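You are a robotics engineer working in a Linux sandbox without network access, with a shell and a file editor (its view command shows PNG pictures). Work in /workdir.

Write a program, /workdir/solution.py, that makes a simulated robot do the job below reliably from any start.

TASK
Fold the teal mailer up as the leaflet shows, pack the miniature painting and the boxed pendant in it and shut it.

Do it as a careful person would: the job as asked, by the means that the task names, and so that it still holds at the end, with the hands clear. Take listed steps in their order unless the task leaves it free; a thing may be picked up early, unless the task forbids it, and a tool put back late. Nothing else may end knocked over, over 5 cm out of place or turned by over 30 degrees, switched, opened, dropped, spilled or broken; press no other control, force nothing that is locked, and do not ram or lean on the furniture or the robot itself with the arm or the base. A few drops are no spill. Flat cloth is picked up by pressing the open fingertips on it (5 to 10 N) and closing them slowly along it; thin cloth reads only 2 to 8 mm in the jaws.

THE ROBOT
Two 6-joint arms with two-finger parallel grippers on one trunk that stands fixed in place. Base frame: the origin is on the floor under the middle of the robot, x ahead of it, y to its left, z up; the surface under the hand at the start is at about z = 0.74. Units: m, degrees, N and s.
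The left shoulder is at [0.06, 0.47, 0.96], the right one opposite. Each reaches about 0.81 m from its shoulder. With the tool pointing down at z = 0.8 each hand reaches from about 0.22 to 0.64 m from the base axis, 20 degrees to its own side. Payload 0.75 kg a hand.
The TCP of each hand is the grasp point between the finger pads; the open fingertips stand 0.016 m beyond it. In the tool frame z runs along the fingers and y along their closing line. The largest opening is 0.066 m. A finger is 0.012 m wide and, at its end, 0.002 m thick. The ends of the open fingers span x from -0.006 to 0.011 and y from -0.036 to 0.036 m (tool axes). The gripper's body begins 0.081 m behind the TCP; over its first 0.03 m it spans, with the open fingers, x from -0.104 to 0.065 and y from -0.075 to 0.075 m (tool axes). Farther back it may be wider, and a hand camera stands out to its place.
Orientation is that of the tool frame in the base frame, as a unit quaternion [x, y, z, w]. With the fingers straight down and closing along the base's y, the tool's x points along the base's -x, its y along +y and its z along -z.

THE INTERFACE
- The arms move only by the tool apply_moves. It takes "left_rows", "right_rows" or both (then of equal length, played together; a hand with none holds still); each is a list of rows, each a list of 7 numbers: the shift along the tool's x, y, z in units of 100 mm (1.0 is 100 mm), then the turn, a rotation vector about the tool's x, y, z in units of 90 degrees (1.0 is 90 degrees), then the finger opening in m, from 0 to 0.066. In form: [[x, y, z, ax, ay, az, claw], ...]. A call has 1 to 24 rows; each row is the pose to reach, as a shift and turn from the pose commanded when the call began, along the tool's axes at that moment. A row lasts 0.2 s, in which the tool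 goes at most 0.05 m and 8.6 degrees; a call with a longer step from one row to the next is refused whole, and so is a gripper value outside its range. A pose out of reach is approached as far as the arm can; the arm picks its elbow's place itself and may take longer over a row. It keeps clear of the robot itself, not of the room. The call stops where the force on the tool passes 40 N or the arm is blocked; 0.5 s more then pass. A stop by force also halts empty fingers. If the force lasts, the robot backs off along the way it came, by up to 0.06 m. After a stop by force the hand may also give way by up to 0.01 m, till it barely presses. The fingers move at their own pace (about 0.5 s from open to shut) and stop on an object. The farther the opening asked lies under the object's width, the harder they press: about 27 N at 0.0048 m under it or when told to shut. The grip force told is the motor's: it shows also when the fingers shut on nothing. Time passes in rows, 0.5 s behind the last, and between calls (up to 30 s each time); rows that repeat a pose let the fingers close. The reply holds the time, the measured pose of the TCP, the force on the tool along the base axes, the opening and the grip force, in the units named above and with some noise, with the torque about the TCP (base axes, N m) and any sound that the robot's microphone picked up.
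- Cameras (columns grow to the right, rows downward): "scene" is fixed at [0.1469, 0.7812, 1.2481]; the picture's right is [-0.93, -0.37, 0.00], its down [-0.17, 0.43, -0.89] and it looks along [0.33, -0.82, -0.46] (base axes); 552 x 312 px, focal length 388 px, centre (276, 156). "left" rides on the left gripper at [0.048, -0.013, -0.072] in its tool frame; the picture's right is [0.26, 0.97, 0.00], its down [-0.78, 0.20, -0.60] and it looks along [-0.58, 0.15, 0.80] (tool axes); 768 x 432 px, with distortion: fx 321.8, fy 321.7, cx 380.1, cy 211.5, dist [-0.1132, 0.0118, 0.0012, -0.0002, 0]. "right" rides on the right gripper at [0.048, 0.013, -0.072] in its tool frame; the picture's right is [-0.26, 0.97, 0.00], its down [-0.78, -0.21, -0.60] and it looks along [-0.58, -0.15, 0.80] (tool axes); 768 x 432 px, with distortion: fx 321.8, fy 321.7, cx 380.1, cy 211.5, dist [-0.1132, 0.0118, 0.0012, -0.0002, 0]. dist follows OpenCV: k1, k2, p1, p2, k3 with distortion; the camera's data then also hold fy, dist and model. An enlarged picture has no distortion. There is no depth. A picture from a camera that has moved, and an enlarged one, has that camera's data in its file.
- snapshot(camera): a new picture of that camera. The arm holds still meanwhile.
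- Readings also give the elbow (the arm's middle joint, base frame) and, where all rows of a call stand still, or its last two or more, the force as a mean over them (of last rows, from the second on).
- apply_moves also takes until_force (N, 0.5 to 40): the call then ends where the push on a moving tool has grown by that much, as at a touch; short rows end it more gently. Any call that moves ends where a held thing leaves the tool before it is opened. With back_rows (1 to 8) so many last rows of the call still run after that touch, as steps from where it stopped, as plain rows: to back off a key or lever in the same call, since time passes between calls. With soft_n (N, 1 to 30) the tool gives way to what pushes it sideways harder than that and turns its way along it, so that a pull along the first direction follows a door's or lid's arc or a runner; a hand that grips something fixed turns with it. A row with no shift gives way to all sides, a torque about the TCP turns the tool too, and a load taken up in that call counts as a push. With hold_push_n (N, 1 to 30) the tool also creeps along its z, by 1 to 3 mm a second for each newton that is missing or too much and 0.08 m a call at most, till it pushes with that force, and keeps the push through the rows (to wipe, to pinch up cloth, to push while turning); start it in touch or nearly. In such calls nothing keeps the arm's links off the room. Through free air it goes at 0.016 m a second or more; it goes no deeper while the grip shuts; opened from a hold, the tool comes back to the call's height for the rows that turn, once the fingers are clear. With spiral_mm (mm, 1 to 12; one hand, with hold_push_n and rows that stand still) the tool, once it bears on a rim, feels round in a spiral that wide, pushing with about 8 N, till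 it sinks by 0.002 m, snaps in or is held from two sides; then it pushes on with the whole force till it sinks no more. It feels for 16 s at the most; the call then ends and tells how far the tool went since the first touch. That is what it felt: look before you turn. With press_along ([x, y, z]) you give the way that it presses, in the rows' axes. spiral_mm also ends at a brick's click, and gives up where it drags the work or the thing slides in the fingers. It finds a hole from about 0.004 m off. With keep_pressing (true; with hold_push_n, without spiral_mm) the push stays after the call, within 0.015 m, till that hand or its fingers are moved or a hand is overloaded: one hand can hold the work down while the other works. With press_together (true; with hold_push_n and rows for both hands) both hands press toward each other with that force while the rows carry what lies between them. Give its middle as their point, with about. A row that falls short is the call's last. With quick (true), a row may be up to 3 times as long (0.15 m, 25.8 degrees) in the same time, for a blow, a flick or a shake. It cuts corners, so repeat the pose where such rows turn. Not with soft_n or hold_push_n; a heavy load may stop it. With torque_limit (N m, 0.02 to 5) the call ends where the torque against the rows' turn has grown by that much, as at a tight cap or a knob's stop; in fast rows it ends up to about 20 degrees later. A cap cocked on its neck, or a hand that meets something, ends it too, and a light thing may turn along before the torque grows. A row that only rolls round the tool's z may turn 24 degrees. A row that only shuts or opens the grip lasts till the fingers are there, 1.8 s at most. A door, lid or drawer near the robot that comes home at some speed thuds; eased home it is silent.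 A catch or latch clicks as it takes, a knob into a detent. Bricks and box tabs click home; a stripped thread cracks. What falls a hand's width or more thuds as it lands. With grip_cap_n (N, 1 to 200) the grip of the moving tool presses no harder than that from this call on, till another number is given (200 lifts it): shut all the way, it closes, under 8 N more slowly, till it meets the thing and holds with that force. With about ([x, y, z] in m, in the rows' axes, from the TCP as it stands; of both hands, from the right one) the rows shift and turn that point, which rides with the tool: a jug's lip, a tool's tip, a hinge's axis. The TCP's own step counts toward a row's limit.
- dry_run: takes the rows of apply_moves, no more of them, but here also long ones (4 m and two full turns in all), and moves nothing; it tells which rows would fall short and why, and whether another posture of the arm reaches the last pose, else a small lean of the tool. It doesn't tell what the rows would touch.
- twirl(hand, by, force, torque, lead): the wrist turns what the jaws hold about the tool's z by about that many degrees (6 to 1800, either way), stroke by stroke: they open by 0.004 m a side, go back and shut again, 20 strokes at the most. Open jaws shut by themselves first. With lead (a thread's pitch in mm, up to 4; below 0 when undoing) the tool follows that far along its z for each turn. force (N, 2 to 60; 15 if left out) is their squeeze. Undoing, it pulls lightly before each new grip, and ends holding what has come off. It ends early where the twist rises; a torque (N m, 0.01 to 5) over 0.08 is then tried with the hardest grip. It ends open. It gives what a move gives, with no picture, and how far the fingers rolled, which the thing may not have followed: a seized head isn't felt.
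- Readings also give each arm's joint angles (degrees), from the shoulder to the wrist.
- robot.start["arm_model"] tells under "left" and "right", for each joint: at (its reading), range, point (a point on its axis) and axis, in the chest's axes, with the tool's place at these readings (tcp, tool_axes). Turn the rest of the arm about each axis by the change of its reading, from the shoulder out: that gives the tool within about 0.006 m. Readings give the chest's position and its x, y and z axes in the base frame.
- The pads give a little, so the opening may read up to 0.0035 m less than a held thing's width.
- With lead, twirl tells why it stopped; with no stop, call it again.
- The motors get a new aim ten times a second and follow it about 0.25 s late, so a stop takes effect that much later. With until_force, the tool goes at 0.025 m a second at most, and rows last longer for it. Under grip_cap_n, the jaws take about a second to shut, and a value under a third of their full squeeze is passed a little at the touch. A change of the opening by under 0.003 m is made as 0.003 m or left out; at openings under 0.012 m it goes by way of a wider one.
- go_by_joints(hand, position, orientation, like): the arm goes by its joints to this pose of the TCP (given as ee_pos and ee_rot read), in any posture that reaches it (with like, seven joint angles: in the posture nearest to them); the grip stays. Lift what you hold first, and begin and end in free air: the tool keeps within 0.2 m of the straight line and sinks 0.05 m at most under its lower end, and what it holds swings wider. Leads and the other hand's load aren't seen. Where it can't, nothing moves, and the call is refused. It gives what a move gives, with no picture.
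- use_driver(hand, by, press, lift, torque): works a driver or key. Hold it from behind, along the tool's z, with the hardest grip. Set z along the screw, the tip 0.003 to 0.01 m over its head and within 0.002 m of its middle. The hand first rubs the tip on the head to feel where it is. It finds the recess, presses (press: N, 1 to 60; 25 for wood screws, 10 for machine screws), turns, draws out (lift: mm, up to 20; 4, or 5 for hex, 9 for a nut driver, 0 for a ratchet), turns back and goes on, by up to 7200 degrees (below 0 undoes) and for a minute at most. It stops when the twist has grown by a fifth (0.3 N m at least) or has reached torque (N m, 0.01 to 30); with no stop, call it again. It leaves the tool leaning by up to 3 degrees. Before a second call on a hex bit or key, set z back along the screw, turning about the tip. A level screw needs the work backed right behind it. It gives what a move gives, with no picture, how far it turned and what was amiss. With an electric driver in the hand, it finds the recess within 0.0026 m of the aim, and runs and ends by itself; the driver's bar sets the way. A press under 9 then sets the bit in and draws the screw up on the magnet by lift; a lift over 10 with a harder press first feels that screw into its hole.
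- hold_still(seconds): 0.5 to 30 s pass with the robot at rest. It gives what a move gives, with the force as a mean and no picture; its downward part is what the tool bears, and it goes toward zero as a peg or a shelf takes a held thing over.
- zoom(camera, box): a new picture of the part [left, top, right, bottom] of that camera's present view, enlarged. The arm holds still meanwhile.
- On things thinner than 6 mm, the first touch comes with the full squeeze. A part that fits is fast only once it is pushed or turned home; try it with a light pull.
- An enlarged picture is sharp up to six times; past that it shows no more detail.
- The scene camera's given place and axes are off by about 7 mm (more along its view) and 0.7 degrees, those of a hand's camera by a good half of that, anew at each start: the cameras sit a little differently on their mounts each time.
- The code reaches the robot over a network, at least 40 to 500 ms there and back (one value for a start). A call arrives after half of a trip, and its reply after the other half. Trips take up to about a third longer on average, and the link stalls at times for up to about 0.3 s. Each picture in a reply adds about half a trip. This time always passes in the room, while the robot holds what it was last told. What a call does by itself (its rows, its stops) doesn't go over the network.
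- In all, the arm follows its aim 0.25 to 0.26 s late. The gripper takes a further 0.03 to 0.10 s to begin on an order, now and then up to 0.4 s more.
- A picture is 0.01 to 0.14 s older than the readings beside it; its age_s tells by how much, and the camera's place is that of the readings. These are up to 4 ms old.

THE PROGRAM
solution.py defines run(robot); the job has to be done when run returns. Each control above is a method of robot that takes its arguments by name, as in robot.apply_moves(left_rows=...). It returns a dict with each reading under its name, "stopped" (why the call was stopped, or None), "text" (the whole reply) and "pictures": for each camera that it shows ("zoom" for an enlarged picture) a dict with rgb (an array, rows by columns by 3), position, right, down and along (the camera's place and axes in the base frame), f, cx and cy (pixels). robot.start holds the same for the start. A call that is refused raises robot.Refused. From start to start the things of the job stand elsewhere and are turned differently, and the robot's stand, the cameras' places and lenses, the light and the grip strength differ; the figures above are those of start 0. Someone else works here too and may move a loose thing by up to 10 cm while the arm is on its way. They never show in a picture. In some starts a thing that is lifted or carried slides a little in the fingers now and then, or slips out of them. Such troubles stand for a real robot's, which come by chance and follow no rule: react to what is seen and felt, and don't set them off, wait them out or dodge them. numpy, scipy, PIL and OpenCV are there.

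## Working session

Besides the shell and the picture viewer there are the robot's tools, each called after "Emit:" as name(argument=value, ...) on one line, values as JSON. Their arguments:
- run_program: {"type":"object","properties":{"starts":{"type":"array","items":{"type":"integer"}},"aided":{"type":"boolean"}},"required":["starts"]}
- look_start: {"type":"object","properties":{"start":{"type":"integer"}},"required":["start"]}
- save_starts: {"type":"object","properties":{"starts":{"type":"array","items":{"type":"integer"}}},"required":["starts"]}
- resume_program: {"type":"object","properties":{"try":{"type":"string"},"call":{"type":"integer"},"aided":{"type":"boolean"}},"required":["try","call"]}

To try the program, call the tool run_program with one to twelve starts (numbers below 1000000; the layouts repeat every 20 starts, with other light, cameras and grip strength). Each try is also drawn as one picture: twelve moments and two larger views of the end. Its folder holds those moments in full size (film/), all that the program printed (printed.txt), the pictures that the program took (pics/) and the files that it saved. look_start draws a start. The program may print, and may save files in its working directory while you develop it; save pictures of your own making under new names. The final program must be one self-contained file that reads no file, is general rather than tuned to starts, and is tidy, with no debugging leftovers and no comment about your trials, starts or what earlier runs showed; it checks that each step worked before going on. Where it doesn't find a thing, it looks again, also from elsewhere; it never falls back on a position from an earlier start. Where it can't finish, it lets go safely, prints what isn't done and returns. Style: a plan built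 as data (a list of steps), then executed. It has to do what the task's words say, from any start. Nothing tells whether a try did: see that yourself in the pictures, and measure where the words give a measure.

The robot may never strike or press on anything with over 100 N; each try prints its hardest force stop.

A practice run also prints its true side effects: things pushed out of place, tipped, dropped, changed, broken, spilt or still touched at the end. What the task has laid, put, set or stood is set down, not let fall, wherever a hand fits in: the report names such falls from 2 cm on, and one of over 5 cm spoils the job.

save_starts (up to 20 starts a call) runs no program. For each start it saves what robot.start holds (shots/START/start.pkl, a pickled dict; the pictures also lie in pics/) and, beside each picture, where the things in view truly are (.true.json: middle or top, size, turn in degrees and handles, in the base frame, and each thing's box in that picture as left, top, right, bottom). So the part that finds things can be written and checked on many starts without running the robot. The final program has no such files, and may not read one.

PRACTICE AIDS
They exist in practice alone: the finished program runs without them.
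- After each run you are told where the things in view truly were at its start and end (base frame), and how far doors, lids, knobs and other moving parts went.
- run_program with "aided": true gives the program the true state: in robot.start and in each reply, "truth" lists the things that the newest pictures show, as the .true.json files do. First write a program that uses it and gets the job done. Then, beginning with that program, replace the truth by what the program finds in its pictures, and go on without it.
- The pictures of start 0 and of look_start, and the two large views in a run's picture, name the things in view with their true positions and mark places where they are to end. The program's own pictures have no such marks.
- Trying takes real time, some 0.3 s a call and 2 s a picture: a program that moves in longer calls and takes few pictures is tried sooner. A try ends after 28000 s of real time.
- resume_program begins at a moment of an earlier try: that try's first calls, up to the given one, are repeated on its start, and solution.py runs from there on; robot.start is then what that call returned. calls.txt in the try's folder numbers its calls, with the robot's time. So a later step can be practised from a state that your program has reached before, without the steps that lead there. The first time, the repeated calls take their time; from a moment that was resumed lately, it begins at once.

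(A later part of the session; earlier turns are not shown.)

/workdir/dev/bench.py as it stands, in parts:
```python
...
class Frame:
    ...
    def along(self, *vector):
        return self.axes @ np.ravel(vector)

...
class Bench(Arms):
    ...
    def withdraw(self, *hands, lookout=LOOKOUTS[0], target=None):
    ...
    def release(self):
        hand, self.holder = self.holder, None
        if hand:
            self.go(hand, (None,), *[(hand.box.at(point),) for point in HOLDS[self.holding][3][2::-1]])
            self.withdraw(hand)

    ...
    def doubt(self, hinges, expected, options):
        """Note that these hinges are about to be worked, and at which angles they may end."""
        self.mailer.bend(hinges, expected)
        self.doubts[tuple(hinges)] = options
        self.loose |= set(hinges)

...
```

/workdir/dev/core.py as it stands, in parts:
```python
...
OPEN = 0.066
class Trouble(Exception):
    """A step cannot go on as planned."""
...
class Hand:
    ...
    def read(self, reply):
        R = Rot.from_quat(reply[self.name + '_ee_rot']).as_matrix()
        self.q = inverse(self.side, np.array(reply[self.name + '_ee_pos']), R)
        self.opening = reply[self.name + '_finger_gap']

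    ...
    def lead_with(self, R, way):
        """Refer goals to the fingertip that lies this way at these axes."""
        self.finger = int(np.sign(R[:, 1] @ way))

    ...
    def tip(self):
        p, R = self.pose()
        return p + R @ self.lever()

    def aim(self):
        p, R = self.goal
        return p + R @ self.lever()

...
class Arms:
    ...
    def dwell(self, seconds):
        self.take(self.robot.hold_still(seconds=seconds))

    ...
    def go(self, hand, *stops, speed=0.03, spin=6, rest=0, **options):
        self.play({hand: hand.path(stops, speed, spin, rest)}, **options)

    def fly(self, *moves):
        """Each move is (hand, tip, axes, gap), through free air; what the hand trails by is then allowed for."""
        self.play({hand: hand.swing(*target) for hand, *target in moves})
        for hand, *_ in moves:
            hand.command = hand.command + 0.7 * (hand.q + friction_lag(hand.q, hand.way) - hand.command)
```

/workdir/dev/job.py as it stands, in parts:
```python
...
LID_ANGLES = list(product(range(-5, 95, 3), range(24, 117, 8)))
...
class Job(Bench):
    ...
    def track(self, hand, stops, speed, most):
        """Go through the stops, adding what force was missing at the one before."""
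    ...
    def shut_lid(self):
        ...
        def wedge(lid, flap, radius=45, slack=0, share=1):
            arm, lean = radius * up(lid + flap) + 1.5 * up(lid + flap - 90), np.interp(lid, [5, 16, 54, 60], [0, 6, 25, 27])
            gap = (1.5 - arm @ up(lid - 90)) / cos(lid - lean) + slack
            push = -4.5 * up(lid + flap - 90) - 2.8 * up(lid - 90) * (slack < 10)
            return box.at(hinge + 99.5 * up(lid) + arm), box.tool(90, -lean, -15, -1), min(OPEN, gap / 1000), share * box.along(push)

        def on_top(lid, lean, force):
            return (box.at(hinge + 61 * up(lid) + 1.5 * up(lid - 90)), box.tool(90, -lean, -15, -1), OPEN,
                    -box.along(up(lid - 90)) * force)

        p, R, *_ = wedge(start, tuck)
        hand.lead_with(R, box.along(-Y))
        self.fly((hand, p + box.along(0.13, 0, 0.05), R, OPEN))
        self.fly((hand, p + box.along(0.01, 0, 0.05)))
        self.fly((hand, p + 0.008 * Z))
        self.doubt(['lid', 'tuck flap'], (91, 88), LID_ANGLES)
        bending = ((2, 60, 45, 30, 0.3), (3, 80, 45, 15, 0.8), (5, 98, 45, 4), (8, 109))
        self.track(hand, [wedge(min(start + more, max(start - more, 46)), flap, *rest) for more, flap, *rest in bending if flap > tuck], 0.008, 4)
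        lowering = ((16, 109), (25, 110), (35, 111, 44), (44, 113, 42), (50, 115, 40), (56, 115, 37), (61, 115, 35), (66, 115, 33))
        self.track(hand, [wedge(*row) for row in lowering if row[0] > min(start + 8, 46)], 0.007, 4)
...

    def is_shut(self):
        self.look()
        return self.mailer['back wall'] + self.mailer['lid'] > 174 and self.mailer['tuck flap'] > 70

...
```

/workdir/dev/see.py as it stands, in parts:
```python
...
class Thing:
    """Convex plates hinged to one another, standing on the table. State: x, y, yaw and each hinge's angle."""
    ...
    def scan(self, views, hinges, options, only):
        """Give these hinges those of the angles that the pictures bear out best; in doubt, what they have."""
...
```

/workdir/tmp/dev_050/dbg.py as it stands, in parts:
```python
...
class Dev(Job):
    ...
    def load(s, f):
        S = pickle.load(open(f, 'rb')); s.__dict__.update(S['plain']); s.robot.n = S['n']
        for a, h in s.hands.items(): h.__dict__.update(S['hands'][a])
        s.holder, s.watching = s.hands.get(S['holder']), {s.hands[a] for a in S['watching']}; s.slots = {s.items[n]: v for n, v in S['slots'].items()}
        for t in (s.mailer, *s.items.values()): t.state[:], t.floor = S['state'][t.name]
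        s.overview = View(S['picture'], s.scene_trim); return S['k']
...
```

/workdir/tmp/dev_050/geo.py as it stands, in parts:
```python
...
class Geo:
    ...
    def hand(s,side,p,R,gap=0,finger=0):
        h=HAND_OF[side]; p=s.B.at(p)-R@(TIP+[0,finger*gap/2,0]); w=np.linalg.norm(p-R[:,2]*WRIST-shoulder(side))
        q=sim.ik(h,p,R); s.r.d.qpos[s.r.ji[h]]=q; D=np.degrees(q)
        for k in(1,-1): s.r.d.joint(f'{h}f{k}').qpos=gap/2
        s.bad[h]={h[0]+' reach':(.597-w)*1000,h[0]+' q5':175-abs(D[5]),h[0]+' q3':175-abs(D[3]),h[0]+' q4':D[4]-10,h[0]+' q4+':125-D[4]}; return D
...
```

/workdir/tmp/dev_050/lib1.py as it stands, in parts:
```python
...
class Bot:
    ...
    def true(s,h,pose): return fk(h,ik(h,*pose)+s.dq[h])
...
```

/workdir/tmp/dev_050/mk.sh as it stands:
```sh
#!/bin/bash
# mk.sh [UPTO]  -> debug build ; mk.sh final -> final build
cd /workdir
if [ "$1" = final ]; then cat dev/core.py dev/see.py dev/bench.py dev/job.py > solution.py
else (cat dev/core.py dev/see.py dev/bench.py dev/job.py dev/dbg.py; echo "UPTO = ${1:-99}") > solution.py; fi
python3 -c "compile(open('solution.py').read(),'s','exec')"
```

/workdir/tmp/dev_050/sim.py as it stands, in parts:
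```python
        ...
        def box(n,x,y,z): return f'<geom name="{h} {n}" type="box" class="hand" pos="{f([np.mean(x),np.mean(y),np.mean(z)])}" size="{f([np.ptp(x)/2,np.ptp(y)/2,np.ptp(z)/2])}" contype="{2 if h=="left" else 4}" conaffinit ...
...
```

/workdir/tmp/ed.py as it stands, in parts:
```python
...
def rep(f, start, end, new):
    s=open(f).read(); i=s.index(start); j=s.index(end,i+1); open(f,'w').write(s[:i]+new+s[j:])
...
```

```bash
cd /workdir; cat dev/see.py
```

```text
def rectangle(x0, x1, y0, y1):
    return [(x0, y0), (x1, y0), (x1, y1), (x0, y1)]


def mailer_parts():
    """name: (parent, a point of the hinge, its axis, outline), in mm on the flat blank; x to its right, y to its lid."""
    tuck = [(72.4, 209.1), (72.4, 238), (70, 251), (63, 259), (52, 263)]
    parts = {'base': (None, None, None, rectangle(-89.1, 89.1, -52.2, 52.4)),
             'front wall': ('base', (0, -51.4), (-1, 0), rectangle(-85.8, 85.8, -110.4, -50.6)),
             'back wall': ('base', (0, 51.6), (1, 0), rectangle(-85.8, 85.8, 50.8, 111.2)),
             'lid': ('back wall', (0, 110.4), (1, 0), rectangle(-78, 78, 109.6, 210.7)),
             'tuck flap': ('lid', (0, 209.9), (1, 0), tuck + [(-x, y) for x, y in tuck[::-1]])}
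    ear = [(84.2, 54.3), (130, 54.3), (132.6, 57.5), (132.6, 93), (106.5, 107), (84.2, 108.5)]
    for side, word in HAND_OF.items():
        for name, parent, x, outline in (
                ('front ear', 'front wall', 85, [(x, -y) for x, y in ear]),
                ('back ear', 'back wall', 85, ear),
                ('outer wall', 'base', 88.3, rectangle(87.5, 148, -53, 53)),
                ('wall top', f'{word} outer wall', 147.2, rectangle(146.4, 155, -49, 49)),
                ('inner wall', f'{word} wall top', 154.2, [(153.4, -48.7), (211.1, -46), (211.1, 46), (153.4, 48.7)]),
                ('lid wing', 'lid', 77.2, [(76.4, 112), (90, 115), (100, 121.6), (110, 131.5), (120, 144.5),
                                           (126.9, 155), (126.9, 185.5), (76.4, 204.3)])):
            parts[f'{word} {name}'] = (parent, (side * x, 0), (0, -side), [(side * x, y) for x, y in outline])
    return parts


def teal(r, g, b):
    return (g - r > 0.1 * (g + r) + 10) & (b < 1.3 * g) & (g < 1.4 * b), g - r


def purple(r, g, b):
    return (b - g > 0.08 * (b + g) + 5) & (r > 0.95 * g) & (b > 1.08 * r), b - g


def pink(r, g, b):
    return (b - g > 0.02 * (b + g) + 3) & (r > 1.12 * g) & (r >= b), b - g


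def disc(size):
    return cv2.getStructuringElement(cv2.MORPH_ELLIPSE, (size, size))


def unit(v):
    return v / np.maximum(np.linalg.norm(v, axis=-1, keepdims=True), 1e-12)


def sample(image, uv, outside=0):
    flat = np.clip(uv.reshape(-1, 2), -9, 9999).astype(np.float32)
    out = [cv2.remap(image, part[None], None, cv2.INTER_LINEAR, borderValue=outside)[0]
           for part in np.split(flat, range(30000, len(flat), 30000)) if len(part)]
    return np.concatenate(out or [np.zeros(0)]).reshape(uv.shape[:-1])


class View:
    """A picture and where it was taken from."""

    def __init__(self, picture, trim, hand=None):
        self.picture, self.trim, self.side = picture, trim, hand.side if hand else 0
        self.q = hand.q if hand else None
        self.f = picture['f']
        self.slip = np.zeros(6)     # this picture's own shift and turn, beyond the trim
        self.rgb = cv2.GaussianBlur(np.asarray(picture['rgb'], np.float32), (0, 0), 0.7).transpose(2, 0, 1)
        r, g, b = self.rgb
        grey = ((abs(r - g) < 0.06 * (r + g) + 7) & (abs(g - b) < 0.08 * (g + b) + 7) & (r - b < 0.07 * (r + b) + 4)
                & (g < 125))
        self.machine = cv2.dilate(cv2.morphologyEx(grey.astype(np.uint8), cv2.MORPH_OPEN, disc(9)), disc(5)) > 0
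        self.maps = {}
        self.settle()

    def settle(self, slip=None):
        """Work out the camera's place and axes, and how they change with its trim and slip."""
        if slip is not None:
            self.slip[:] = slip
        place = np.array(self.picture['position'], float)
        axes = Rot.from_matrix(np.array([self.picture[k] for k in ('right', 'down', 'along')]).T).as_matrix()
        R, self.motion = np.eye(3), np.zeros((6, 18))
        if self.side:
            (p0, R0), (p, R, points, joints) = forward(self.side, self.q), chain(self.side, self.q, self.trim)
            place, axes = p + R @ R0.T @ (place - p0), R @ R0.T @ axes
            self.motion[:, :6] = np.c_[np.cross(joints, place - points), joints].T
            self.motion[:, 6:12] = np.eye(6)
            self.motion[:3, 9:12] = np.cross(np.eye(3), place - points[0]).T
        self.motion[:3, 12:15] = self.motion[3:, 15:] = R
        self.place = place + R @ self.trim[12:15] + self.slip[:3]
        self.axes = rotation(self.slip[3:]) @ rotation(R @ self.trim[15:]) @ axes

    def pixels(self, points):
        x, y, z = np.moveaxis((points - self.place) @ self.axes, -1, 0)
        x, y = x / np.maximum(z, 1e-3), y / np.maximum(z, 1e-3)
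        k1, k2, p1, p2, k3 = self.picture.get('dist', np.zeros(5))
        r2 = np.minimum(x * x + y * y, 4)
        k = 1 + r2 * (k1 + r2 * (k2 + r2 * k3))
        x, y = x * k + 2 * p1 * x * y + p2 * (r2 + 2 * x * x), y * k + p1 * (r2 + 2 * y * y) + 2 * p2 * x * y
        return np.stack([self.f * x + self.picture['cx'] - 0.5,
                         self.picture.get('fy', self.f) * y + self.picture['cy'] - 0.5], -1)

    def shows(self, colour):
        """Per pixel: 1 in this colour, -1 not, 0 where something may hide it; and the colour's slopes."""
        if colour not in self.maps:
            mask, level = colour(*self.rgb)
            hidden = self.machine
            if colour is not teal:
                mask = cv2.morphologyEx(mask.astype(np.uint8), cv2.MORPH_CLOSE, disc(9)) > 0
            self.maps[colour] = (np.where(mask, 1, np.where(hidden, 0, -1)).astype(np.float32),
                                 *(cv2.Sobel(level, cv2.CV_32F, *d) / 8 for d in ((1, 0), (0, 1))))
        return self.maps[colour]


class Thing:
    """Convex plates hinged to one another, standing on the table. State: x, y, yaw and each hinge's angle."""

    def __init__(self, name, colour, thickness, parts, cut=False):
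        self.name, self.colour, self.parts, self.names = name, colour, parts, list(parts)
        self.thickness, self.floor = thickness / 1000, TABLE
        self.state = np.zeros(2 + len(parts))
        self.lying = 0      # the part that lies flat on the table
        outlines = [cv2.convexHull(np.float32(part[3]))[:, 0].astype(float) / 1000 for part in parts.values()]

        def inside(p, outline):
            return cv2.pointPolygonTest(np.float32(outline * 1000), tuple(p * 1000), False) > 0

        self.moves = np.eye(len(parts), dtype=bool)     # [part, hinge]: whether that hinge carries that part
        self.planes, rims, face = [], [], []
        for i, (outline, (parent, *_)) in enumerate(zip(outlines, parts.values())):
            if parent:
                self.moves[i] |= self.moves[self.names.index(parent)]
            planes = [(0, 0, 1, self.thickness, 1), (0, 0, -1, 0, 1)]
            for a, b in zip(outline, np.roll(outline, -1, 0)):
                d, n = unit(b - a), max(1, round(np.linalg.norm(b - a) / (0.005 if cut else 0.002)))
                crease = any(inside((a + b) / 2, other) for other in outlines if other is not outline)
                planes.append((d[1], -d[0], 0, d[1] * a[0] - d[0] * a[1], crease or not cut))
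                rims += [(i, *(a + (b - a) * (k + 0.5) / n), z, *d, 0) for k in range(n) for z in (0, self.thickness)]
            self.planes.append(np.array(planes, float))
            step = 0.016 if cut else 0.008
            grid = np.mgrid[-0.3:0.3:step, -0.3:0.3:step].reshape(2, -1).T + step / 2
            grid = grid[(grid @ self.planes[i][2:, :2].T < self.planes[i][2:, 3]).all(1)]
            face += [(i, *p, z) for p in grid for z in ((self.thickness,) if cut else (0, self.thickness))]
        self.rims, self.face = np.array(rims), np.array(face)

    @property
    def centre(self):
        return np.array([*self.state[:2], self.floor])

    @property
    def yaw(self):
        return np.degrees(self.state[2])

    def __getitem__(self, name):
        return np.degrees(self.state[2 + self.names.index(name)])

    def bend(self, hinges, deg):
        self.state[[2 + self.names.index(name) for name in hinges]] = np.radians(deg)

    def point(self, name, x, y):
        """Where this point (mm on the flat blank) of that part's underside is."""
        return self.placed(np.array([[self.names.index(name), x / 1000, y / 1000, 0]]))[0]

    def frames(self):
        """Each part's axes and origin, and a point and the direction of its hinge (of the first: the upright)."""
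        R, t, point, axis = [rot_z(self.state[2])], [self.centre], [self.centre], [np.array([0, 0, 1.0])]
        for (parent, pivot, way, _), angle in zip(list(self.parts.values())[1:], self.state[3:]):
            k, pivot, way = self.names.index(parent), np.array([*np.divide(pivot, 1000), self.thickness / 2]), np.array([*way, 0.0])
            point.append(t[k] + R[k] @ pivot)
            axis.append(R[k] @ way)
            R.append(R[k] @ rotation(way * angle))
            t.append(point[-1] - R[-1] @ pivot)
        R, t, point, axis = map(np.array, (R, t, point, axis))
        if self.lying:
            back, pivot = R[0] @ R[self.lying].T, point[self.lying].copy()
            R, t = back @ R, (t - pivot) @ back.T + pivot
            point[1:], axis[1:] = (point[1:] - pivot) @ back.T + pivot, axis[1:] @ back.T
        return R, t, point, axis

    def placed(self, rows, frames=None):
        R, t, *_ = frames or self.frames()
        part = rows[:, 0].astype(int)
        return np.einsum('nij,nj->ni', R[part], rows[:, 1:4]) + t[part]

    def cast(self, origin, rays, frames):
        """How far each ray goes till it meets the thing, and whether it meets its colour there."""
        far, coloured = np.full(len(rays), 9.0), np.zeros(len(rays), bool)
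        for planes, R, t in zip(self.planes, *frames[:2]):
            normals = planes[:, :3] @ R.T
            toward = normals @ rays.T
            reach = (planes[:, 3] - 5e-5 - normals @ (origin - t))[:, None] / (toward + 1e-12)
            entries = np.where(toward < 0, reach, -np.inf)
            entry = entries.max(0)
            hit = (entry > 0) & (entry < far) & (entry < np.where(toward < 0, np.inf, reach).min(0))
            far[hit], coloured[hit] = entry[hit], planes[entries[:, hit].argmax(0), 4] > 0
        return far, coloured

    def match(self, view, radius, only=None, overlaps=True):
        """For the edges that this view should show: their parts, how many pixels off each is found (nan: not
        found), how that changes with the state and with the camera, and how uncertain it is."""
        frames, (shown, slope_u, slope_v) = self.frames(), view.shows(self.colour)
        rims = self.rims if only is None else self.rims[only[self.rims[:, 0].astype(int)]]
        points = self.placed(rims, frames)
        keep = sample(abs(shown), view.pixels(points)) > (0.5 if radius < 8 else -1)
        rims, points = rims[keep], points[keep]
        part, rays = rims[:, 0].astype(int), unit(points - view.place)
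        far = np.linalg.norm(points - view.place, axis=1)
        out = unit(np.cross(rays, np.einsum('nij,nj->ni', frames[0][part], rims[:, 4:])))
        probes = rays + out * np.array([0, -2.5, -0.8, 0.8, 2.5])[:, None, None] / view.f
        met, coloured = (a.reshape(5, -1) for a in self.cast(view.place, probes.reshape(-1, 3), frames))
        border = (coloured[1] == coloured[2]) & (coloured[2] != coloured[3]) & (coloured[3] == coloured[4])
        overlap = coloured[1] & coloured[4] & (abs(met[2] - met[3]) > 0.012) & (overlaps and radius < 8)
        keep = (met[0] > far - 0.001) & (border | overlap) & (far > 0.03)
        part, points, far, overlap, out = (a[keep] for a in (part, points, far, overlap, out * np.where(coloured[1], 1, -1)[:, None]))

        uv = view.pixels(points)
        way = view.pixels(points + out * far[:, None] / view.f) - uv
        steps = np.arange(-radius - 3, radius + 4)
        line = uv[:, None] + way[:, None] * steps[:, None]
        seen, gu, gv = (sample(image, line) for image in (shown, slope_u, slope_v))
        fall = -(gu * way[:, :1] + gv * way[:, 1:])
        fall[overlap] = abs(fall[overlap])
        before, peak, after = fall[:, 2:-4], fall[:, 3:-3], fall[:, 4:-2]
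        sides = np.where(overlap[:, None], np.minimum(seen[:, :-6], seen[:, 6:]) > 0, (seen[:, 1:-5] > 0) & (seen[:, 5:-1] < -0.3))
        found = ((peak >= before) & (peak > after) & (peak > 3) & sides
                 & (peak > 0.75 * np.hypot(gu, gv)[:, 3:-3] * np.linalg.norm(way, axis=1)[:, None]))
        offsets = steps[3:-3] + 0.5 * (before - after) / np.minimum(before - 2 * peak + after, -1e-6)
        nearest = np.where(found, abs(offsets), np.inf).argmin(1)
        offset = np.where(found.any(1), offsets[np.arange(len(uv)), nearest], np.nan)
        keep = found.any(1) | (abs(seen[:, radius:radius + 7]).min(1) > 0.01) & (abs(seen[:, radius:radius + 7]).mean(1) > 0.7)

        pull = out * view.f / far[:, None]
        moves = self.moves[part] - 1.0 * (self.moves[self.lying] & ~self.moves[0])
        by_turns = np.einsum('ni,nki->nk', pull, np.cross(frames[3], points[:, None] - frames[2])) * moves
        by_camera = -np.c_[pull, np.cross(points - view.place, pull)]
        noise = np.hypot(0.5 + 0.6 * overlap, 0.0005 * view.f / far)
        return [a[keep] for a in (part, offset, np.c_[pull[:, :2], by_turns], by_camera, noise)]

    def evidence(self, views, only=None, radius=3, overlaps=False):
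        """How many border points are found where they should be, and how many are looked for."""
        matches = [self.match(view, radius, only, overlaps) for view in views]
        return sum((abs(m[1]) < radius - 2 + 1.5 * m[4]).sum() for m in matches), sum(len(m[1]) for m in matches)

    def search(self, views, reach, step, swing, stride):
        """Move to the place within reach (m) and swing (degrees) that covers most of the colour; tell how well."""
        points = self.placed(self.face) - self.centre
        shifts = np.mgrid[-reach:reach + 1e-6:step, -reach:reach + 1e-6:step, 0:1].reshape(3, -1).T
        turns = np.arange(-swing, swing + 1e-6, stride)
        scores = np.array([sum(sample(view.shows(self.colour)[0],
                                      view.pixels(self.centre + shifts[:, None] + points @ yawed(a).T)).mean(1)
                               for view in views) for a in turns])
        scores -= 0.004 * ((shifts ** 2).sum(1) / reach ** 2 + (turns[:, None] / max(swing, 1)) ** 2)
        a, k = np.unravel_index(scores.argmax(), scores.shape)
        self.state[:3] += [*shifts[k, :2], np.radians(turns[a])]
        return scores.max()

    def carried(self, hinges):
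        return self.moves[:, [self.names.index(name) for name in hinges]].any(1)

    def scan(self, views, hinges, options, only):
        """Give these hinges those of the angles that the pictures bear out best; in doubt, what they have."""
        scores, expected = [], [self[name] for name in hinges]
        for angles in options:
            self.bend(hinges, angles)
            good, tried = self.evidence(views, only, 4, overlaps=True)
            scores.append(good - 0.4 * tried - 0.05 * np.abs(np.subtract(angles, expected)).mean())
        self.bend(hinges, options[np.argmax(scores)])

    def fit(self, views, spread, radii, slip=(0.0006, 0.15), trims=(), only=None):
        """Fit the state (known to within spread) and these camera trims to the borders; tell the state's spread."""
        n = len(self.state)
        blocks = [self.state, *(trim for trim, _ in trims), *(view.slip for view in views)]
        means = np.r_[self.state, np.zeros(18 * len(trims) + 6 * len(views))]
        prior = np.r_[spread, *(s for _, s in trims), np.tile(np.repeat([slip[0], np.radians(slip[1])], 3), len(views))] ** -2.0
        for radius in radii:
            rows = []
            for i, view in enumerate(views):
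                _, offset, by_state, by_camera, noise = self.match(view, radius, only)
                J = np.zeros((len(offset), len(means)))
                J[:, :n] = by_state
                for k, (trim, _) in enumerate(trims):
                    if trim is view.trim:
                        J[:, n + 18 * k:][:, :18] = by_camera @ view.motion
                J[:, len(means) - 6 * len(views) + 6 * i:][:, :6] = by_camera
                rows.append(np.c_[offset, noise, J][np.isfinite(offset)])
            rows = np.concatenate(rows)
            offset, noise, J, change = rows[:, 0], rows[:, 1], rows[:, 2:], np.zeros(len(means))
            for tolerance in (radius, radius / 2, radius / 4, radius / 6, radius / 6):
                weight = 1 / (1 + ((offset - J @ change) / np.maximum(tolerance, noise)) ** 2) ** 2 / (2 * noise) ** 2
                information = J.T @ (J * weight[:, None]) + np.diag(prior)
                change = np.linalg.solve(information, J.T @ (weight * offset) + prior * (means - np.concatenate(blocks)))
            for block, part in zip(blocks, np.split(change, np.cumsum([len(b) for b in blocks]))):
                block += part
            for view in views:
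                view.settle()
        return np.sqrt(np.diag(np.linalg.inv(information))[:n])


class Item(Thing):
    """A small flat box, to be gripped across its width."""

    def __init__(self, name, colour, width, length, height):
        outline = rectangle(-width / 2, width / 2, -length / 2, length / 2)
        super().__init__(name, colour, height, {'body': (None, None, None, outline)})
        self.width, self.radius = width / 1000, np.hypot(width, length) / 2000
        self.symmetry = 90 if width == length else 180
```

```bash
cd /workdir; awk '$1>=600' runs/050_start1/log.txt | cut -c1-220 | head -90; sed -n '/def tuck2/,/^def [a-z]*[^2](/p' dev/s4_ok046.py | head -70
```

```text
 600  1061   mv  r [31. -1. 20.] e[ 1.3 -1.9  1.9] g51 [365 -1 -93] 
 601  1063   mv  r [31. -1.  8.] e[ 1.2 -1.5  1.7] g51 [364 -3 -93] 
 602  1064   mv  r [31. -1.  8.] e[ 0.5 -1.1  2.2] g60 [363 -7 -91] 
 603  1066   mv  r [ 31. -25.  95.] e[ 0.7 -2.8  0.7] g60 [363 -7 -91] 
 604  1067   mv  r [ 20. -35. 110.] e[-0.4 -4.   3.5] g66 [363 -7 -91] 
 605  1067 ITEM boxed pendant True ['104/104'] [365.9 -34.9 -94.5] (array([364., -36., 752.]), -94.0, 0)
 606  1069   mv  r [100. -50. 140.] e[-1.2  1.1 -2.4] g66 [363 -7 -91] 
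 607  1073   mv  r [201. -36. 170.] e[-0.8 -0.1 -0.6] g66 [363 -7 -91] 
 610  1073 LOOK True ['211/218', '235/251', '227/240'] [366.2  -6.4 -91.6]  off [ 3.2  0.6 -0.6] lwt 92/89 liw 87/90 llw 103/95 rlw 98/95
 610  1073 STEP 28 pack the boxed pendant True x1 [363 -7 -91] bw=90 fw=90 lbe=89 lfe=89 liw=90 llw=95 low=90 lwt=89 l=2 rbe=89 rfe=89 riw=89 rlw=95 row=90 rwt=91
 610  1073 ACT bend the tuck flap
 611  1077   mv  r [150.  20. 240.] e[-0.3 -1.6  0.6] g30 [363 -7 -91] 
 612  1078   mv  r [ 24.  45. 230.] e[ 1.5  0.7 -1.6] g30 [363 -7 -91] 
 613  1079   mv  r [  5.  47. 182.] e[4.  1.8 1. ] g30 [363 -7 -91] 
 614  1081   mv  r [  5.  47. 182.] e[ 3.   1.  -1.3] g2 [362 -6 -92] 
 615  1082   mv  r [  5.  47. 182.] e[ 2.8  2.6 -1.2] g2 f[ 0.  0. -6.] [362 -6 -92 TILT 1] 
 616  1084   mv  r [  5.  27. 177.] e[-2.2 -3.9 -2.4] g2 f[ 0.  0. -6.] [369 -1 -92] l=13 tf=20
 617  1086   mv  r [  5.  20. 168.] e[-4.  -3.6 -2.1] g2 f[ 0.  0. -6.] [372 0 -92] tf=50
 618  1087   mv  r [  5.  18. 158.] e[-4.9 -2.1 -1.5] g2 f[ 0.  0. -6.] [374 1 -92] tf=78
 620  1093   mv  r [  5.  22. 173.] e[-0.5  2.2  0.4] g2 [371 -3 -93 TILT 1] l=7 tf=44
 621  1095   mv  r [  5.  22. 173.] e[-1.5  1.9  0.9] g20 [371 -3 -93] l=4
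 622  1096   mv  r [ 26. -20. 205.] e[-0.5 -0.5  0.3] g20 [371 -3 -93] 
 623  1097   mv  r [126. -20. 225.] e[-1.1  2.2 -1. ] g20 [371 -3 -93] 
 625  1104   mv  r [195. -41. 170.] e[-2.7  0.5 -1.6] g66 [371 -3 -93] 
 628  1104 LOOK True ['197/205', '244/265', '222/243'] [375.4  -2.5 -93.2] l=2 tf=44 off [ 4.4  0.5 -0.2] lwt 92/89 liw 87/90 llw 102/95 rlw 97/95
 628  1104 STEP 29 bend the tuck flap True x1 [371 -3 -93] bw=91 fw=90 lbe=89 lfe=89 liw=90 llw=95 low=90 lwt=89 l=4 rbe=90 rfe=89 riw=89 rlw=95 row=90 rwt=91 tf=43
 628  1104 ACT shut the lid
 629  1108   mv  r [132.   8. 240.] e[-2.1 -1.8 -0.8] g66 [371 -3 -93] 
 630  1110   mv  r [ 12.   8. 240.] e[ 3.7  0.5 -0.4] g66 [371 -3 -93] 
 631  1111   mv  r [  2.   8. 198.] e[-0.2 -0.8  0.2] g66 [371 -3 -93] 
 632  1112   mv  r [  2.  -3. 178.] e[0.3 3.1 2.3] g66 f[ 0.  0. -2.] [371 -3 -93] l=8 tf=55
 633  1114   mv  r [  2.  -9. 162.] e[-0.3 -1.4 -0.1] g59 f[ 0. -0. -5.] [371 -3 -93] l=12 tf=76
 634  1114   mv  r [  2. -11. 146.] e[-0.1 -1.6 -0.1] g50 f[ 0.  0. -6.] [371 -3 -93] l=14 tf=96
 635  1116   mv  r [  2. -12. 136.] e[-0.3  0.4  0.4] g44 f[-0.  0. -6.] [371 -3 -93] l=17 tf=109
 636  1116   mv  r [  2. -17. 133.] e[-1.  -0.5 -0. ] g44 f[-0. -0. -5.] [371 -3 -93] 
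 637  1118   mv  r [  2. -28. 123.] e[-0.8  1.5  2.5] g45 f[ 1. -1. -5.] [371 -3 -93] l=23
 638  1119   mv  r [  2. -38. 108.] e[-1.  -1.4 -2. ] g38 f[ 1. -1. -6.] [370 -3 -93] l=39 tf=113
 639  1120   mv  r [  2. -44.  92.] e[-1.7 -1.   0.4] g48 f[ 3. -1. -4.] [371 -3 -93] l=45 tf=108
 640  1122   mv  r [  2. -47.  78.] e[-1.7 -4.3 -1.7] g48 f[ 4. -2. -4.] [371 -3 -93] l=58 tf=103
 641  1123   mv  r [  2. -48.  69.] e[-2.5 -1.6  3.6] g50 f[ 4. -1. -2.] [372 -3 -93] 
 642  1124   mv  r [  2. -48.  59.] e[-4.6  0.3 13.3] g51 f[ 4. -1. -4.] [374 -1 -93] 
 643  1125   mv  r [ 2. -3. 80.] e[-3.1  2.   4.4] g66 f[-0. -1. -3.] [375 -1 -93] l=67 tf=84
 644  1126   mv  r [ 2. -5. 74.] e[-3.2  0.6  0.5] g66 f[-0. -1. -4.] [374 -1 -93] l=78 tf=61
 645  1128   mv  r [ 2. -6. 66.] e[-1.5 -0.3  1.6] g66 f[ 3. -2. -3.] [373 -3 -93] l=85 tf=55
 646  1128   mv  r [ 2. -7. 62.] e[-1.5  0.5  4.9] g66 f[ 4. -2. -5.] [373 -3 -93] tf=46
 647  1130   mv  r [ 2. -7. 61.] e[-2.6  1.3  5.7] g66 f[ -0.   0. -10.] [373 -2 -93] tf=43
 649  1138   mv  r [  2.  -7. 141.] e[0.6 3.7 3.4] g66 [375 0 -93] l=53 tf=52
 650  1142   mv  r [200. -44. 170.] e[-2.8  1.5 -1.1] g66 [375 0 -93] 
 653  1142 LOOK True ['200/214', '289/308', '142/213'] [380.1   0.4 -92.9] l=51 tf=53 off [5.1 0.4 0.1] lwt 92/89 liw 87/91 llw 102/95
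 653  1142 ACT shut the lid
 654  1147   mv  r [132. -74. 158.] e[ 1.1 -0.  -3.4] g66 [375 0 -93] 
 655  1148   mv  r [ 12. -74. 158.] e[-2.  -1.5  1. ] g66 [375 0 -93] 
 656  1150   mv  r [  2. -74. 116.] e[0.5 0.9 0.5] g66 [375 0 -93] 
 657  1151   mv  r [  2. -74.  98.] e[ 2.1 -0.7 -1.2] g66 f[ 0. -0. -2.] [375 0 -93] l=57 tf=59
 658  1152   mv  r [  2. -66.  84.] e[ 2.4 -2.5 -2.7] g66 f[-2.  1. -5.] [381 -1 -92] l=63 tf=67
 659  1153   mv  r [  2. -55.  72.] e[ 2.  -0.9 -2.5] g57 f[-4.  2. -6.] [393 0 -91] l=68 tf=69
 660  1154   mv  r [  2. -48.  64.] e[ 3.5  1.4 -2.6] g54 f[-4.  3. -5.] [401 0 -90] l=72
 661  1155   mv  r [  2. -48.  59.] e[ 4.   1.1 -4.4] g51 f[-0. -0. -5.] [403 0 -90] l=79 tf=61
 662  1156   mv  r [ 2. -2. 80.] e[ 4.5  0.2 -5.3] g66 f[-0. -1. -3.] [402 0 -90] l=81
 663  1157   mv  r [ 2. -4. 74.] e[ 2.5  0.1 -1.7] g66 f[ 0. -1. -4.] [402 0 -90] l=83
 664  1158   mv  r [ 2. -6. 67.] e[1.7 1.  1.7] g66 f[-2.  0. -5.] [402 0 -90] l=86 tf=50
 665  1160   mv  r [ 2. -6. 62.] e[-0.1  2.4  5.4] g66 f[-4.  2. -8.] [403 2 -90] tf=44
 666  1161   mv  r [ 2. -6. 61.] e[-0.2  2.4  6. ] g66 f[  0.   0. -10.] [403 2 -90] tf=40
 668  1169   mv  r [  2.  -6. 141.] e[1.1 4.5 2. ] g66 [403 3 -90] l=54 tf=48
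 669  1173   mv  r [203. -50. 170.] e[-0.5  1.6  1.1] g66 [403 3 -90] 
 672  1173 LOOK True ['222/249', '252/270', '216/236'] [408.8   3.7 -90.4] l=52 tf=48 off [ 5.8  0.7 -0.4] lwt 92/89 liw 87/91 llw 101/95
 672  1173 ACT shut the lid
 673  1178   mv  r [132. -76. 160.] e[ 0.5  0.4 -1.1] g66 [403 3 -90] 
 674  1180   mv  r [ 12. -76. 160.] e[ 2.5 -1.2 -1.1] g66 [403 3 -90] 
 675  1181   mv  r [  2. -76. 118.] e[ 1.2 -1.9 -1.1] g66 [403 3 -90] 
 676  1182   mv  r [  2. -75.  96.] e[-0.8 -2.5 -0.5] g66 f[-0. -0. -2.] [403 3 -90] l=56 tf=61
 677  1184   mv  r [  2. -66.  82.] e[ 1.1 -0.2 -4.5] g66 f[-0.  0. -4.] [414 3 -88] l=64 tf=65
 678  1185   mv  r [  2. -56.  70.] e[-0.9 -1.2 -2.1] g58 f[ 1. -1. -2.] [423 3 -89] l=68 tf=69
 679  1186   mv  r [  2. -49.  63.] e[-0.8 -0.1 -0.7] g54 f[ 3. -2. -1.] [428 3 -89] l=72
 680  1187   mv  r [  2. -48.  59.] e[-0.9  1.1 -3.1] g51 f[-0. -0. -5.] [429 3 -89] l=78 tf=64
 681  1188   mv  r [ 2. -3. 80.] e[-0.8  2.  -3. ] g66 f[ 0. -1. -3.] [429 3 -89] tf=61
 682  1189   mv  r [ 2. -5. 74.] e[-1.3  0.4 -2.5] g66 f[ 0. -1. -4.] [428 4 -89] l=83
 683  1191   mv  r [ 2. -6. 66.] e[-1.4  1.5  2.4] g66 f[ 3. -3. -2.] [428 4 -89] l=85 tf=53
 684  1191   mv  r [ 2. -6. 62.] e[-1.5  1.9  6.4] g66 f[ 4. -3. -4.] [428 4 -89] tf=47
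 685  1193   mv  r [ 2. -6. 61.] e[-1.5  2.3  6.3] g66 f[  0.   0. -10.] [428 4 -89] tf=39
 687  1201   mv  r [  2.  -6. 141.] e[-0.2  3.3  3. ] g66 [429 5 -89] l=54 tf=48
 688  1205   mv  r [204. -87. 170.] e[-2.7  3.8  1.5] g66 [429 5 -89] 
 691  1205 LOOK True ['209/229', '253/263', '217/230'] [435.2   5.9 -89.4] l=52 tf=47 off [ 6.2  0.9 -0.4] lwt 92/89 liw 87/91 llw 101/95
 691  1205 ACT shut the lid
 692  1211   mv  r [132. -76. 160.] e[-0.9 -0.2 -0. ] g66 [429 5 -89] 
 693  1213   mv  r [ 12. -76. 160.] e[ 1.3  0.  -1.5] g66 [429 5 -89] 
 694  1214   mv  r [  2. -76. 118.] e[ 2.7  0.7 -1.5] g66 [429 5 -89] 
 695  1215   mv  r [  2. -75.  96.] e[ 0.9 -1.7 -1. ] g66 f[ 0. -0. -2.] [429 5 -89] l=58 tf=60
 696  1216   mv  r [  2. -67.  82.] e[-2.2 -4.7 -2.7] g66 f[-1.  1. -4.] [434 6 -90] l=64 tf=67
 697  1217   mv  r [  2. -56.  70.] e[ 0.6  0.3 -0.8] g58 f[-0.  1. -4.] [450 5 -89] l=68
    def tuck2(self, side):
        B = self.box; B.m = side; H = self.hands[side]; self.see(); N = ['lid', 'tuck']; a0, t0 = B.angle['back wall'] + B.angle['lid'] - 90, B.angle['tuck flap']
        p, R, *_ = self.wedge(a0, t0, 0); H.finger = -int(np.sign(R[:, 1] @ B.along(0, 1, 0)))
        self.fly((H, p + B.along(0.01, 0, .05), R, OPEN)); self.fly((H, p + [0, 0, .008])); self.chk('at')
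        self.track(H, [(k[:2], self.wedge(*k)) for k in ((2, 60, 0, 30, 1.5), (3, 80, 0, 15, 4), (5, 98, 0, 4, 5), (8, 108, 2, 0, 5))], N)
    def shut(self, side):
        B = self.box; B.m = side; H = self.hands[side]; N = ['lid', 'tuck']; bw = B.angle['back wall']; hinge = np.array([2, 51.6 + 58.8 * cos(bw), 1.5 + 58.8 * sin(bw)])
        u = lambda a: np.array([0, -sin(a), cos(a)]); n = lambda a: np.array([0, cos(a), sin(a)])
        self.track(H, [(k[:2], self.wedge(*k)) for k in ((16, 107, 6, 0, 5), (25, 106, 10, 0, 5), (35, 106, 15, 0, 5), (45, 107, 20, 0, 5), (54, 108, 25, 0, 5, 43), (60, 108, 27, 0, 5, 42), (68, 108, 27, 0, 5, 39))], N); self.chk('entry', 1); self.snap('entry')
        p = H.aim() - H.finger * H.goal[1][:, 1] * H.gap; H.finger *= -1; s0 = (B.local(p) - hinge) @ u(68)
        on = lambda a, s, lean, f: (B.at(hinge + s * u(a) + 1.5 * n(a)), B.tool(90, -lean, -15, -1), OPEN, -B.along(n(a)) * f)
        self.track(H, [(k[0], on(*k)) for k in ((70, s0, 20, 3),)], N, speed=0.005)
        self.track(H, [(k[0], on(*k)) for k in ((77, s0, 8, 4), (85, s0, 4, 5), (90, s0, 2, 6))], N, speed=0.005)
        self.go(H, on(91, s0, 2, 10)); self.dwell(5); self.rep(H, 'pressed', N)
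        self.chk('shut', 1); self.go(H, (None,), (H.aim() + [0, 0, .08],), speed=0.01); self.dwell(3); self.rep(H, 'off')
PLAN = [('drag', 0.355, 0.0, -90), ('front1',), ('front2',), ('back1',), ('back2',), ('back3',),
        ('ear', 1, 0), ('ear', 1, 1), ('hold', -1), ('ear', -1, 0), ('ear', -1, 1), ('straighten', -1, 1), ('straighten', -1, 0), ('side1', -1), ('side2', -1), ('side3', -1), ('seat', -1),
        ('hold', 1), ('side1', 1), ('side2', 1), ('side3', 1), ('seat', 1), ('wing', 1), ('wing', -1), ('pack', -1, 'miniature painting', -31), ('pack', 1, 'boxed pendant', 31), ('tuck', 1), ('tuck2', 1), ('shut', 1)]
UPTO = 29
def run(robot):
```

```bash
cd /workdir
cat tmp/A.txt; cat tmp/ed.py; ls runs | tail -12; cat dev/loc.py
```

```text
'front wall':89,'back wall':90,'left front ear':89,'right front ear':89,'left back ear':89,'right back ear':89,'left outer wall':90,'right outer wall':90,'left wall top':90,'right wall top':90,'left inner wall':89,'right inner wall':89,'left lid wing':95,'right lid wing':95
def sub(f, a, b, n=1):
    s=open(f).read(); assert s.count(a)>=1, (f,a); assert n==0 or s.count(a)==n, (f,a,s.count(a)); open(f,'w').write(s.replace(a,b))
def rep(f, start, end, new):
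    s=open(f).read(); i=s.index(start); j=s.index(end,i+1); open(f,'w').write(s[:i]+new+s[j:])
S,B,J,C,D='dev/see.py','dev/bench.py','dev/job.py','dev/core.py','dev/dbg.py'
048_start17
048_start2
048_start6
049_start2
050_start1
050_start10
050_start11
050_start14
050_start2
050_start3
050_start5
050_start8
import sys,os,time; sys.path.insert(0,'/workdir/dev'); import sim, numpy as np
os.makedirs('/workdir/tmp/loc',exist_ok=True); os.chdir('/workdir/tmp/loc')
import types; mod=sys.modules['sol']=types.ModuleType('sol'); G=mod.__dict__; exec(open('/workdir/solution.py').read(),G)
kw=eval(f'dict({sys.argv[1]})') if len(sys.argv)>1 else dict(pose=(.35,-.008,-108))
r=sim.Robot(dq=G.get('DQ6'),**kw); t=time.time()
try: G['run'](r)
finally: r.save(); print('sim',round(r.d.time),'real',round(time.time()-t))
```

```bash
cd /workdir; python3 - <<'E'
import json,glob
for s in range(20):
    f=glob.glob(f'shots/{s}/pics/*scene.true.json') or glob.glob(f'shots/{s}/*scene.true.json')
    if not f: print(s,'none'); continue
    T=json.load(open(f[0])); T=T if isinstance(T,list) else T.get('things',T)
    print(s,[(t['name'],t.get('centre'),t.get('size'),t.get('yaw')) for t in T if 'leaflet' in t['name']], [t['name'] for t in T if not any(w in t['name'] for w in ('mailer','leaflet','painting','pendant'))])
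E
grep -h PLACES runs/050_*/log.txt; ls runs/050_start2/film
```

```text
0 [] []
1 [] []
2 [] []
3 [] []
4 [] []
5 [] []
6 [] []
7 [] []
8 [] []
9 [] []
10 [] []
11 [] []
12 [] []
13 [] []
14 [] []
15 [] []
16 [] []
17 [] []
18 [] []
19 [] []
  24    49 PLACES 1 0.20400000000000001 {'flat': array([355.,   0., -90.]), 'home': array([355.,   0., -90.])}
  24    48 PLACES -1 0.16 {'flat': array([340. ,  30. , -67.1]), 'home': array([355.,   0., -90.])}
  24    61 PLACES -1 0.20400000000000001 {'flat': array([355.,   0., -90.]), 'home': array([355.,   0., -90.])}
  24    57 PLACES 1 0.20400000000000001 {'flat': array([355.,   0., -90.]), 'home': array([355.,   0., -90.])}
  24    47 PLACES -1 0.16 {'flat': array([340. ,  40. , -67.1]), 'home': array([355.,   0., -90.])}
  24    56 PLACES 1 0.2 {'flat': array([355.,   0., -90.]), 'home': array([355.,   0., -90.])}
  24    49 PLACES 1 0.16 {'flat': array([ 350. ,    0. , -107.2]), 'home': array([355.,   0., -90.])}
  24    53 PLACES 1 0.196 {'flat': array([355.,   0., -90.]), 'home': array([355.,   0., -90.])}
00_0s.png
01_35s.png
02_71s.png
03_109s.png
04_159s.png
05_229s.png
06_366s.png
07_511s.png
08_669s.png
09_784s.png
10_917s.png
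11_1074s.png
```

View /workdir/runs/050_start2/film/06_366s.png

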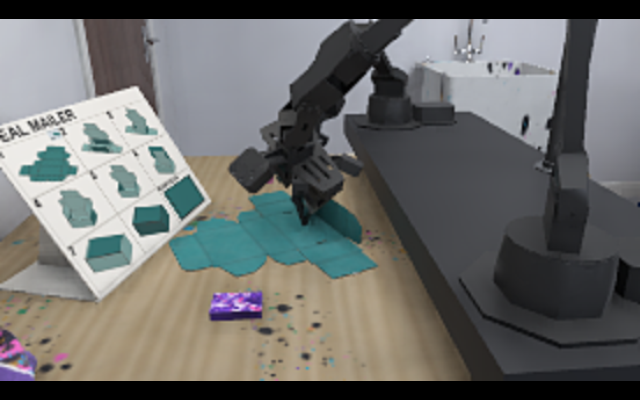

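```bash
cd /workdir; python3 - <<'E'
exec(open('tmp/ed.py').read())
rep(J,"        p, R, *_ = wedge(start, tuck)\n","    def is_shut",'''        tucked_in = start > 62 and start + tuck > 168
        p, R, *_ = on_top(min(start, 85), 6, 0) if tucked_in else wedge(start, tuck)
        hand.lead_with(R, box.along(Y if tucked_in else -Y))
        self.fly((hand, p + box.along(0.13, 0, 0.05), R, OPEN))
        self.fly((hand, p + box.along(0.01, 0, 0.05)))
        self.fly((hand, p + 0.008 * Z))
        self.doubt(['lid', 'tuck flap'], (91, 88), LID_ANGLES)
        if not tucked_in:
            bending = [(min(start + more, max(start - more, 46)), flap, *rest) for more, flap, *rest in
                       ((2, 60, 45, 30, 0.3), (3, 80, 45, 15, 0.8), (5, 98, 45, 4), (8, 109)) if flap > tuck]
            lowering = [row for row in ((16, 109), (25, 110), (35, 111, 44), (44, 113, 42), (50, 115, 40), (56, 115, 37),
                                        (61, 115, 35), (66, 115, 32)) if row[0] > min(start + 8, 46)]
            self.track(hand, [wedge(*row) for row in bending + lowering], 0.007, 4)
            if hand.tip()[2] - hand.aim()[2] > 0.008:
                self.go(hand, wedge(50, 115, 40), wedge(35, 100, 45, 10, 0), wedge(30, 70, 50, 30, 0), speed=0.007)
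                raise Trouble('the tuck flap is caught on the front wall')
            hand.finger *= -1
            self.track(hand, [on_top(68, 12, 3)], 0.005, 4)
        self.track(hand, [on_top(77, 6, 4), on_top(85, 4, 5), on_top(90, 2, 6)], 0.005, 4)
        self.go(hand, on_top(91, 2, 10))
        self.dwell(8)
        self.go(hand, (None,), (hand.aim() + 0.08 * Z,), speed=0.01)
        self.withdraw(hand)
        self.release()

''')
E
dev/mk.sh; FROM=31 TO=32 timeout 550 python3 dev/loc.py "pose=(.358,0,-90),angles={$(cat tmp/A.txt),'tuck flap':45}" | cut -c1-600; grep -n -m40 'mv\|ACT' tmp/loc/log.txt | cut -c1-160; grep -n "def report" -A22 dev/sim.py
```

```text
1 {'flat': array([355.,   0., -90.]), 'home': array([355.,   0., -90.])}
1 find the things True x1 [358 -0 -90] bw=91 fw=89 lbe=90 lfe=90 liw=89 llw=95 low=90 lwt=90 rbe=90 rfe=90 riw=89 rlw=95 row=90 rwt=90 tf=45
     touch [] near [] 
32 shut the lid False x5 [312 4 -89] bw=92 fw=83 lbe=90 lfe=90 liw=89 llw=95 low=89 lwt=87 l=61 rbe=90 rfe=90 riw=89 rlw=95 row=90 rwt=87 tf=99
     touch ['r:tuck flap', 'l:back wall', 'r:lid'] near ['left rail|lid -0', 'left rail|tuck flap 0', 'left rail|left lid wing 9', 'left d405|left lid wing 17', 'left d405|lid 18'] 
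step 32, 274 s, real 20 s; shut the lid: the tuck flap is caught on the front wall | shut the lid x5 False
sim 274 real 20
1:   0     0 ACT find the things
2:   2     6   mv  l [200. -38. 170.] e[ 0.1 -0.3 -1.3] g66 r [200. -38. 170.] e[ 0.1 -0.3 -1.3] g66 [358 -0 -90] bw=91 fw=89 lbe=90 lfe=90 liw=89 llw=95 low=90
5:   2     6 ACT shut the lid
6:   4    16   mv  l [170.  70. 100.] e[ 0.   0.3 -0.5] g-1 [358 0 -90] 
7:   5    17   mv  l [100.  85.  55.] e[-1.5 -1.7 -0.5] g-1 [358 0 -90] 
8:   6    18   mv  l [ 8. 70. 45.] e[-0.7 -1.1  0.2] g-1 [358 0 -90] 
9:   7    19   mv  l [ 8. 56. 45.] e[0.6 2.7 3.9] g-1 [358 0 -90] 
10:   8    20   mv  l [ 8. 56. 45.] e[0.6 2.7 3.9] g-1 [358 -0 -90] 
11:   9    22   mv  r [132.  18. 242.] e[-0.6 -0.7  0.7] g66 [358 -0 -90] 
12:  10    24   mv  r [ 12.  18. 242.] e[-0.9 -0.8 -1.6] g66 [358 -0 -90] 
13:  11    24   mv  r [  2.  18. 200.] e[ 1.1  0.9 -1.9] g66 [358 -0 -90] 
14:  12    26   mv  r [  2.   6. 181.] e[-0.2 -0.9  5.3] g66 f[ 0. -1. -1.] [358 0 -90] l=4 tf=52
15:  13    27   mv  r [  2.  -1. 166.] e[-0.3 -1.5  2.4] g61 f[-2.  1. -6.] [358 0 -90] lwt=87 l=8 rwt=87 tf=70
16:  14    28   mv  r [  2.  -4. 150.] e[-2.5 -6.4  1.8] g51 f[-3.  0. -9.] [358 2 -90] l=13 tf=88
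17:  15    29   mv  r [  2.  -5. 139.] e[-2.4 -0.6  4.1] g45 f[-4.  3. -8.] [358 2 -90] tf=104
18:  16    29   mv  r [  2. -14. 131.] e[-2.4 -0.4  3.9] g45 f[-4.  4. -8.] [358 2 -90] l=19
19:  17    30   mv  r [  2. -24. 120.] e[-2.5 -1.2  3.1] g46 f[-3.  4. -8.] [358 2 -90] l=28
20:  18    31   mv  r [  2. -32. 106.] e[-2.6 -1.5  2.7] g46 f[-3.  5. -8.] [358 2 -90] l=38 tf=108
21:  19    32   mv  r [  2. -36.  94.] e[-2.6 -1.2  2.9] g45 f[-2.  6. -8.] [358 2 -90] l=46 tf=111
22:  20    33   mv  r [  2. -37.  86.] e[-2.5 -0.1  4.6] g43 f[-2.  7. -7.] [358 2 -90] l=49 tf=115
23:  21    34   mv  r [  2. -39.  80.] e[-1.5  2.2  2.3] g42 f[-2.  7. -7.] [358 1 -90] l=52 tf=118
24:  22    34   mv  r [  2. -40.  74.] e[-1.4  3.2  4.6] g42 f[-1.  6. -7.] [358 1 -90] l=54
25:  23    35   mv  r [  2. -41.  69.] e[-1.2  1.6  3.5] g41 f[-1.  6. -6.] [360 1 -89] l=61 tf=115
26:  24    37   mv  r [ 2. -5. 85.] e[0.6 2.9 2.2] g66 f[ 0. -1. -3.] [357 1 -89] l=64 tf=78
27:  25    37   mv  r [ 2. -8. 75.] e[0.5 1.9 1.4] g66 f[ 0. -1. -4.] [356 1 -89] l=74 tf=68
28:  26    38   mv  r [  2. -10.  67.] e[0.5 1.8 0.8] g66 f[-0. -1. -6.] [356 1 -89] fw=91 l=84 tf=65
29:  27    39   mv  r [  2. -10.  62.] e[0.5 2.3 5.3] g66 f[-0. -0. -7.] [356 1 -89] tf=60
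30:  28    40   mv  r [  2. -10.  61.] e[0.5 2.3 6.1] g66 f[  0.   0. -10.] [356 1 -89] tf=58
31:  30    50   mv  r [  2. -10. 141.] e[1.5 4.3 5.5] g66 [352 2 -89] fw=89 l=46 tf=68
32:  31    53   mv  r [200. -38. 170.] e[0.3 0.5 0.7] g66 [352 2 -89] 
33:  32    56   mv  l [170.  70. 100.] e[2.9 3.  3.6] g-1 [352 2 -89] 
34:  34    65   mv  l [200. -38. 170.] e[ 1.2  1.  -0. ] g66 [352 2 -89] 
35:  34    65 ACT shut the lid
36:  36    74   mv  l [170.  70. 100.] e[1.1 1.4 0.2] g-1 [352 2 -89] 
37:  37    75   mv  l [100.  85.  55.] e[-1.8 -2.  -0.6] g-1 [352 2 -89] 
38:  38    77   mv  l [ 8. 70. 45.] e[-0.8 -1.3  0.3] g-1 [352 2 -89] 
39:  39    78   mv  l [ 8. 56. 45.] e[0.5 2.5 4. ] g-1 [352 2 -89] 
40:  40    78   mv  l [ 8. 56. 45.] e[0.5 2.5 4. ] g-1 [352 2 -89] 
41:  41    82   mv  r [132. -65. 158.] e[-0.3 -0.2  0.5] g66 [352 2 -89] 
42:  42    83   mv  r [ 12. -65. 158.] e[-0.4 -0.4  0.9] g66 [352 2 -89] 
107:    def report(s,tag=''):
108-        n=sorted((v,k) for k,v in s.near.items() if k[0]!='~')
109-        print('   ',tag,'touch',[k[1:] for k in s.near if k[0]=='~'],'near',[f'{k} {v*1000:.0f}' for v,k in n[:5]],{k:round(v,2) for k,v in s.lim.items()} or ''); s.near={}; s.lim={}
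110-    def reply(s):
111-        d=s.d; r={'clock':d.time,'stopped':None,'text':'','pictures':{}}
112-        for h in SG:
113-            p,R=fk(h,d.qpos[s.ji[h]]-s.dq[h]); r[h+'_ee_pos']=p; r[h+'_ee_rot']=Rot.from_matrix(R).as_quat(); r[h+'_finger_gap']=2*d.joint(h+'f1').qpos[0]
114-            F=np.zeros(3); w=np.zeros(6)
115-            for i,c in enumerate(d.contact):
116-                for sg,g in((-1,c.geom1),(1,c.geom2)):
117-                    if s.names[g].startswith(h) and s.m.geom_contype[g]>1: mujoco.mj_contactForce(s.m,d,i,w); F+=sg*c.frame.reshape(3,3).T@w[:3]
118-            r[h+'_force']=F; r[h+'_grasp_force']=max(0,-d.actuator(h+'g').force[0]/2)
119-        T=[]
120-        for n,k in(('teal mailer','base'),('miniature painting',)*2,('boxed pendant',)*2):
121-            R=d.body(k).xmat.reshape(3,3); T.append(dict(name=n,centre=d.body(k).xpos.round(4).tolist(),yaw=round(np.degrees(np.arctan2(R[1,0],R[0,0])),1),tilt=round(np.degrees(np.arccos(min(1,R[2,2]))))))
122-        r['truth']=T+[dict(name='teal mailer '+k,now=round(np.degrees(d.qpos[i]),1)) for k,i in zip(PAN,s.qa)]
123-        return r
124-    def apply_moves(s,left_rows=None,right_rows=None,**kw):
125-        for h,r in(('left',left_rows),('right',right_rows)):
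126-            if r and 'grip_cap_n' in kw: s.m.actuator(h+'g').forcerange[0]=-2*min(27,kw['grip_cap_n'])
127-        rows={h:r for h,r in(('left',left_rows),('right',right_rows)) if r}; base={h:fk(h,s.cmd[h]) for h in rows}
128-        for k in range(len(next(iter(rows.values())))):
129-            to={}
```

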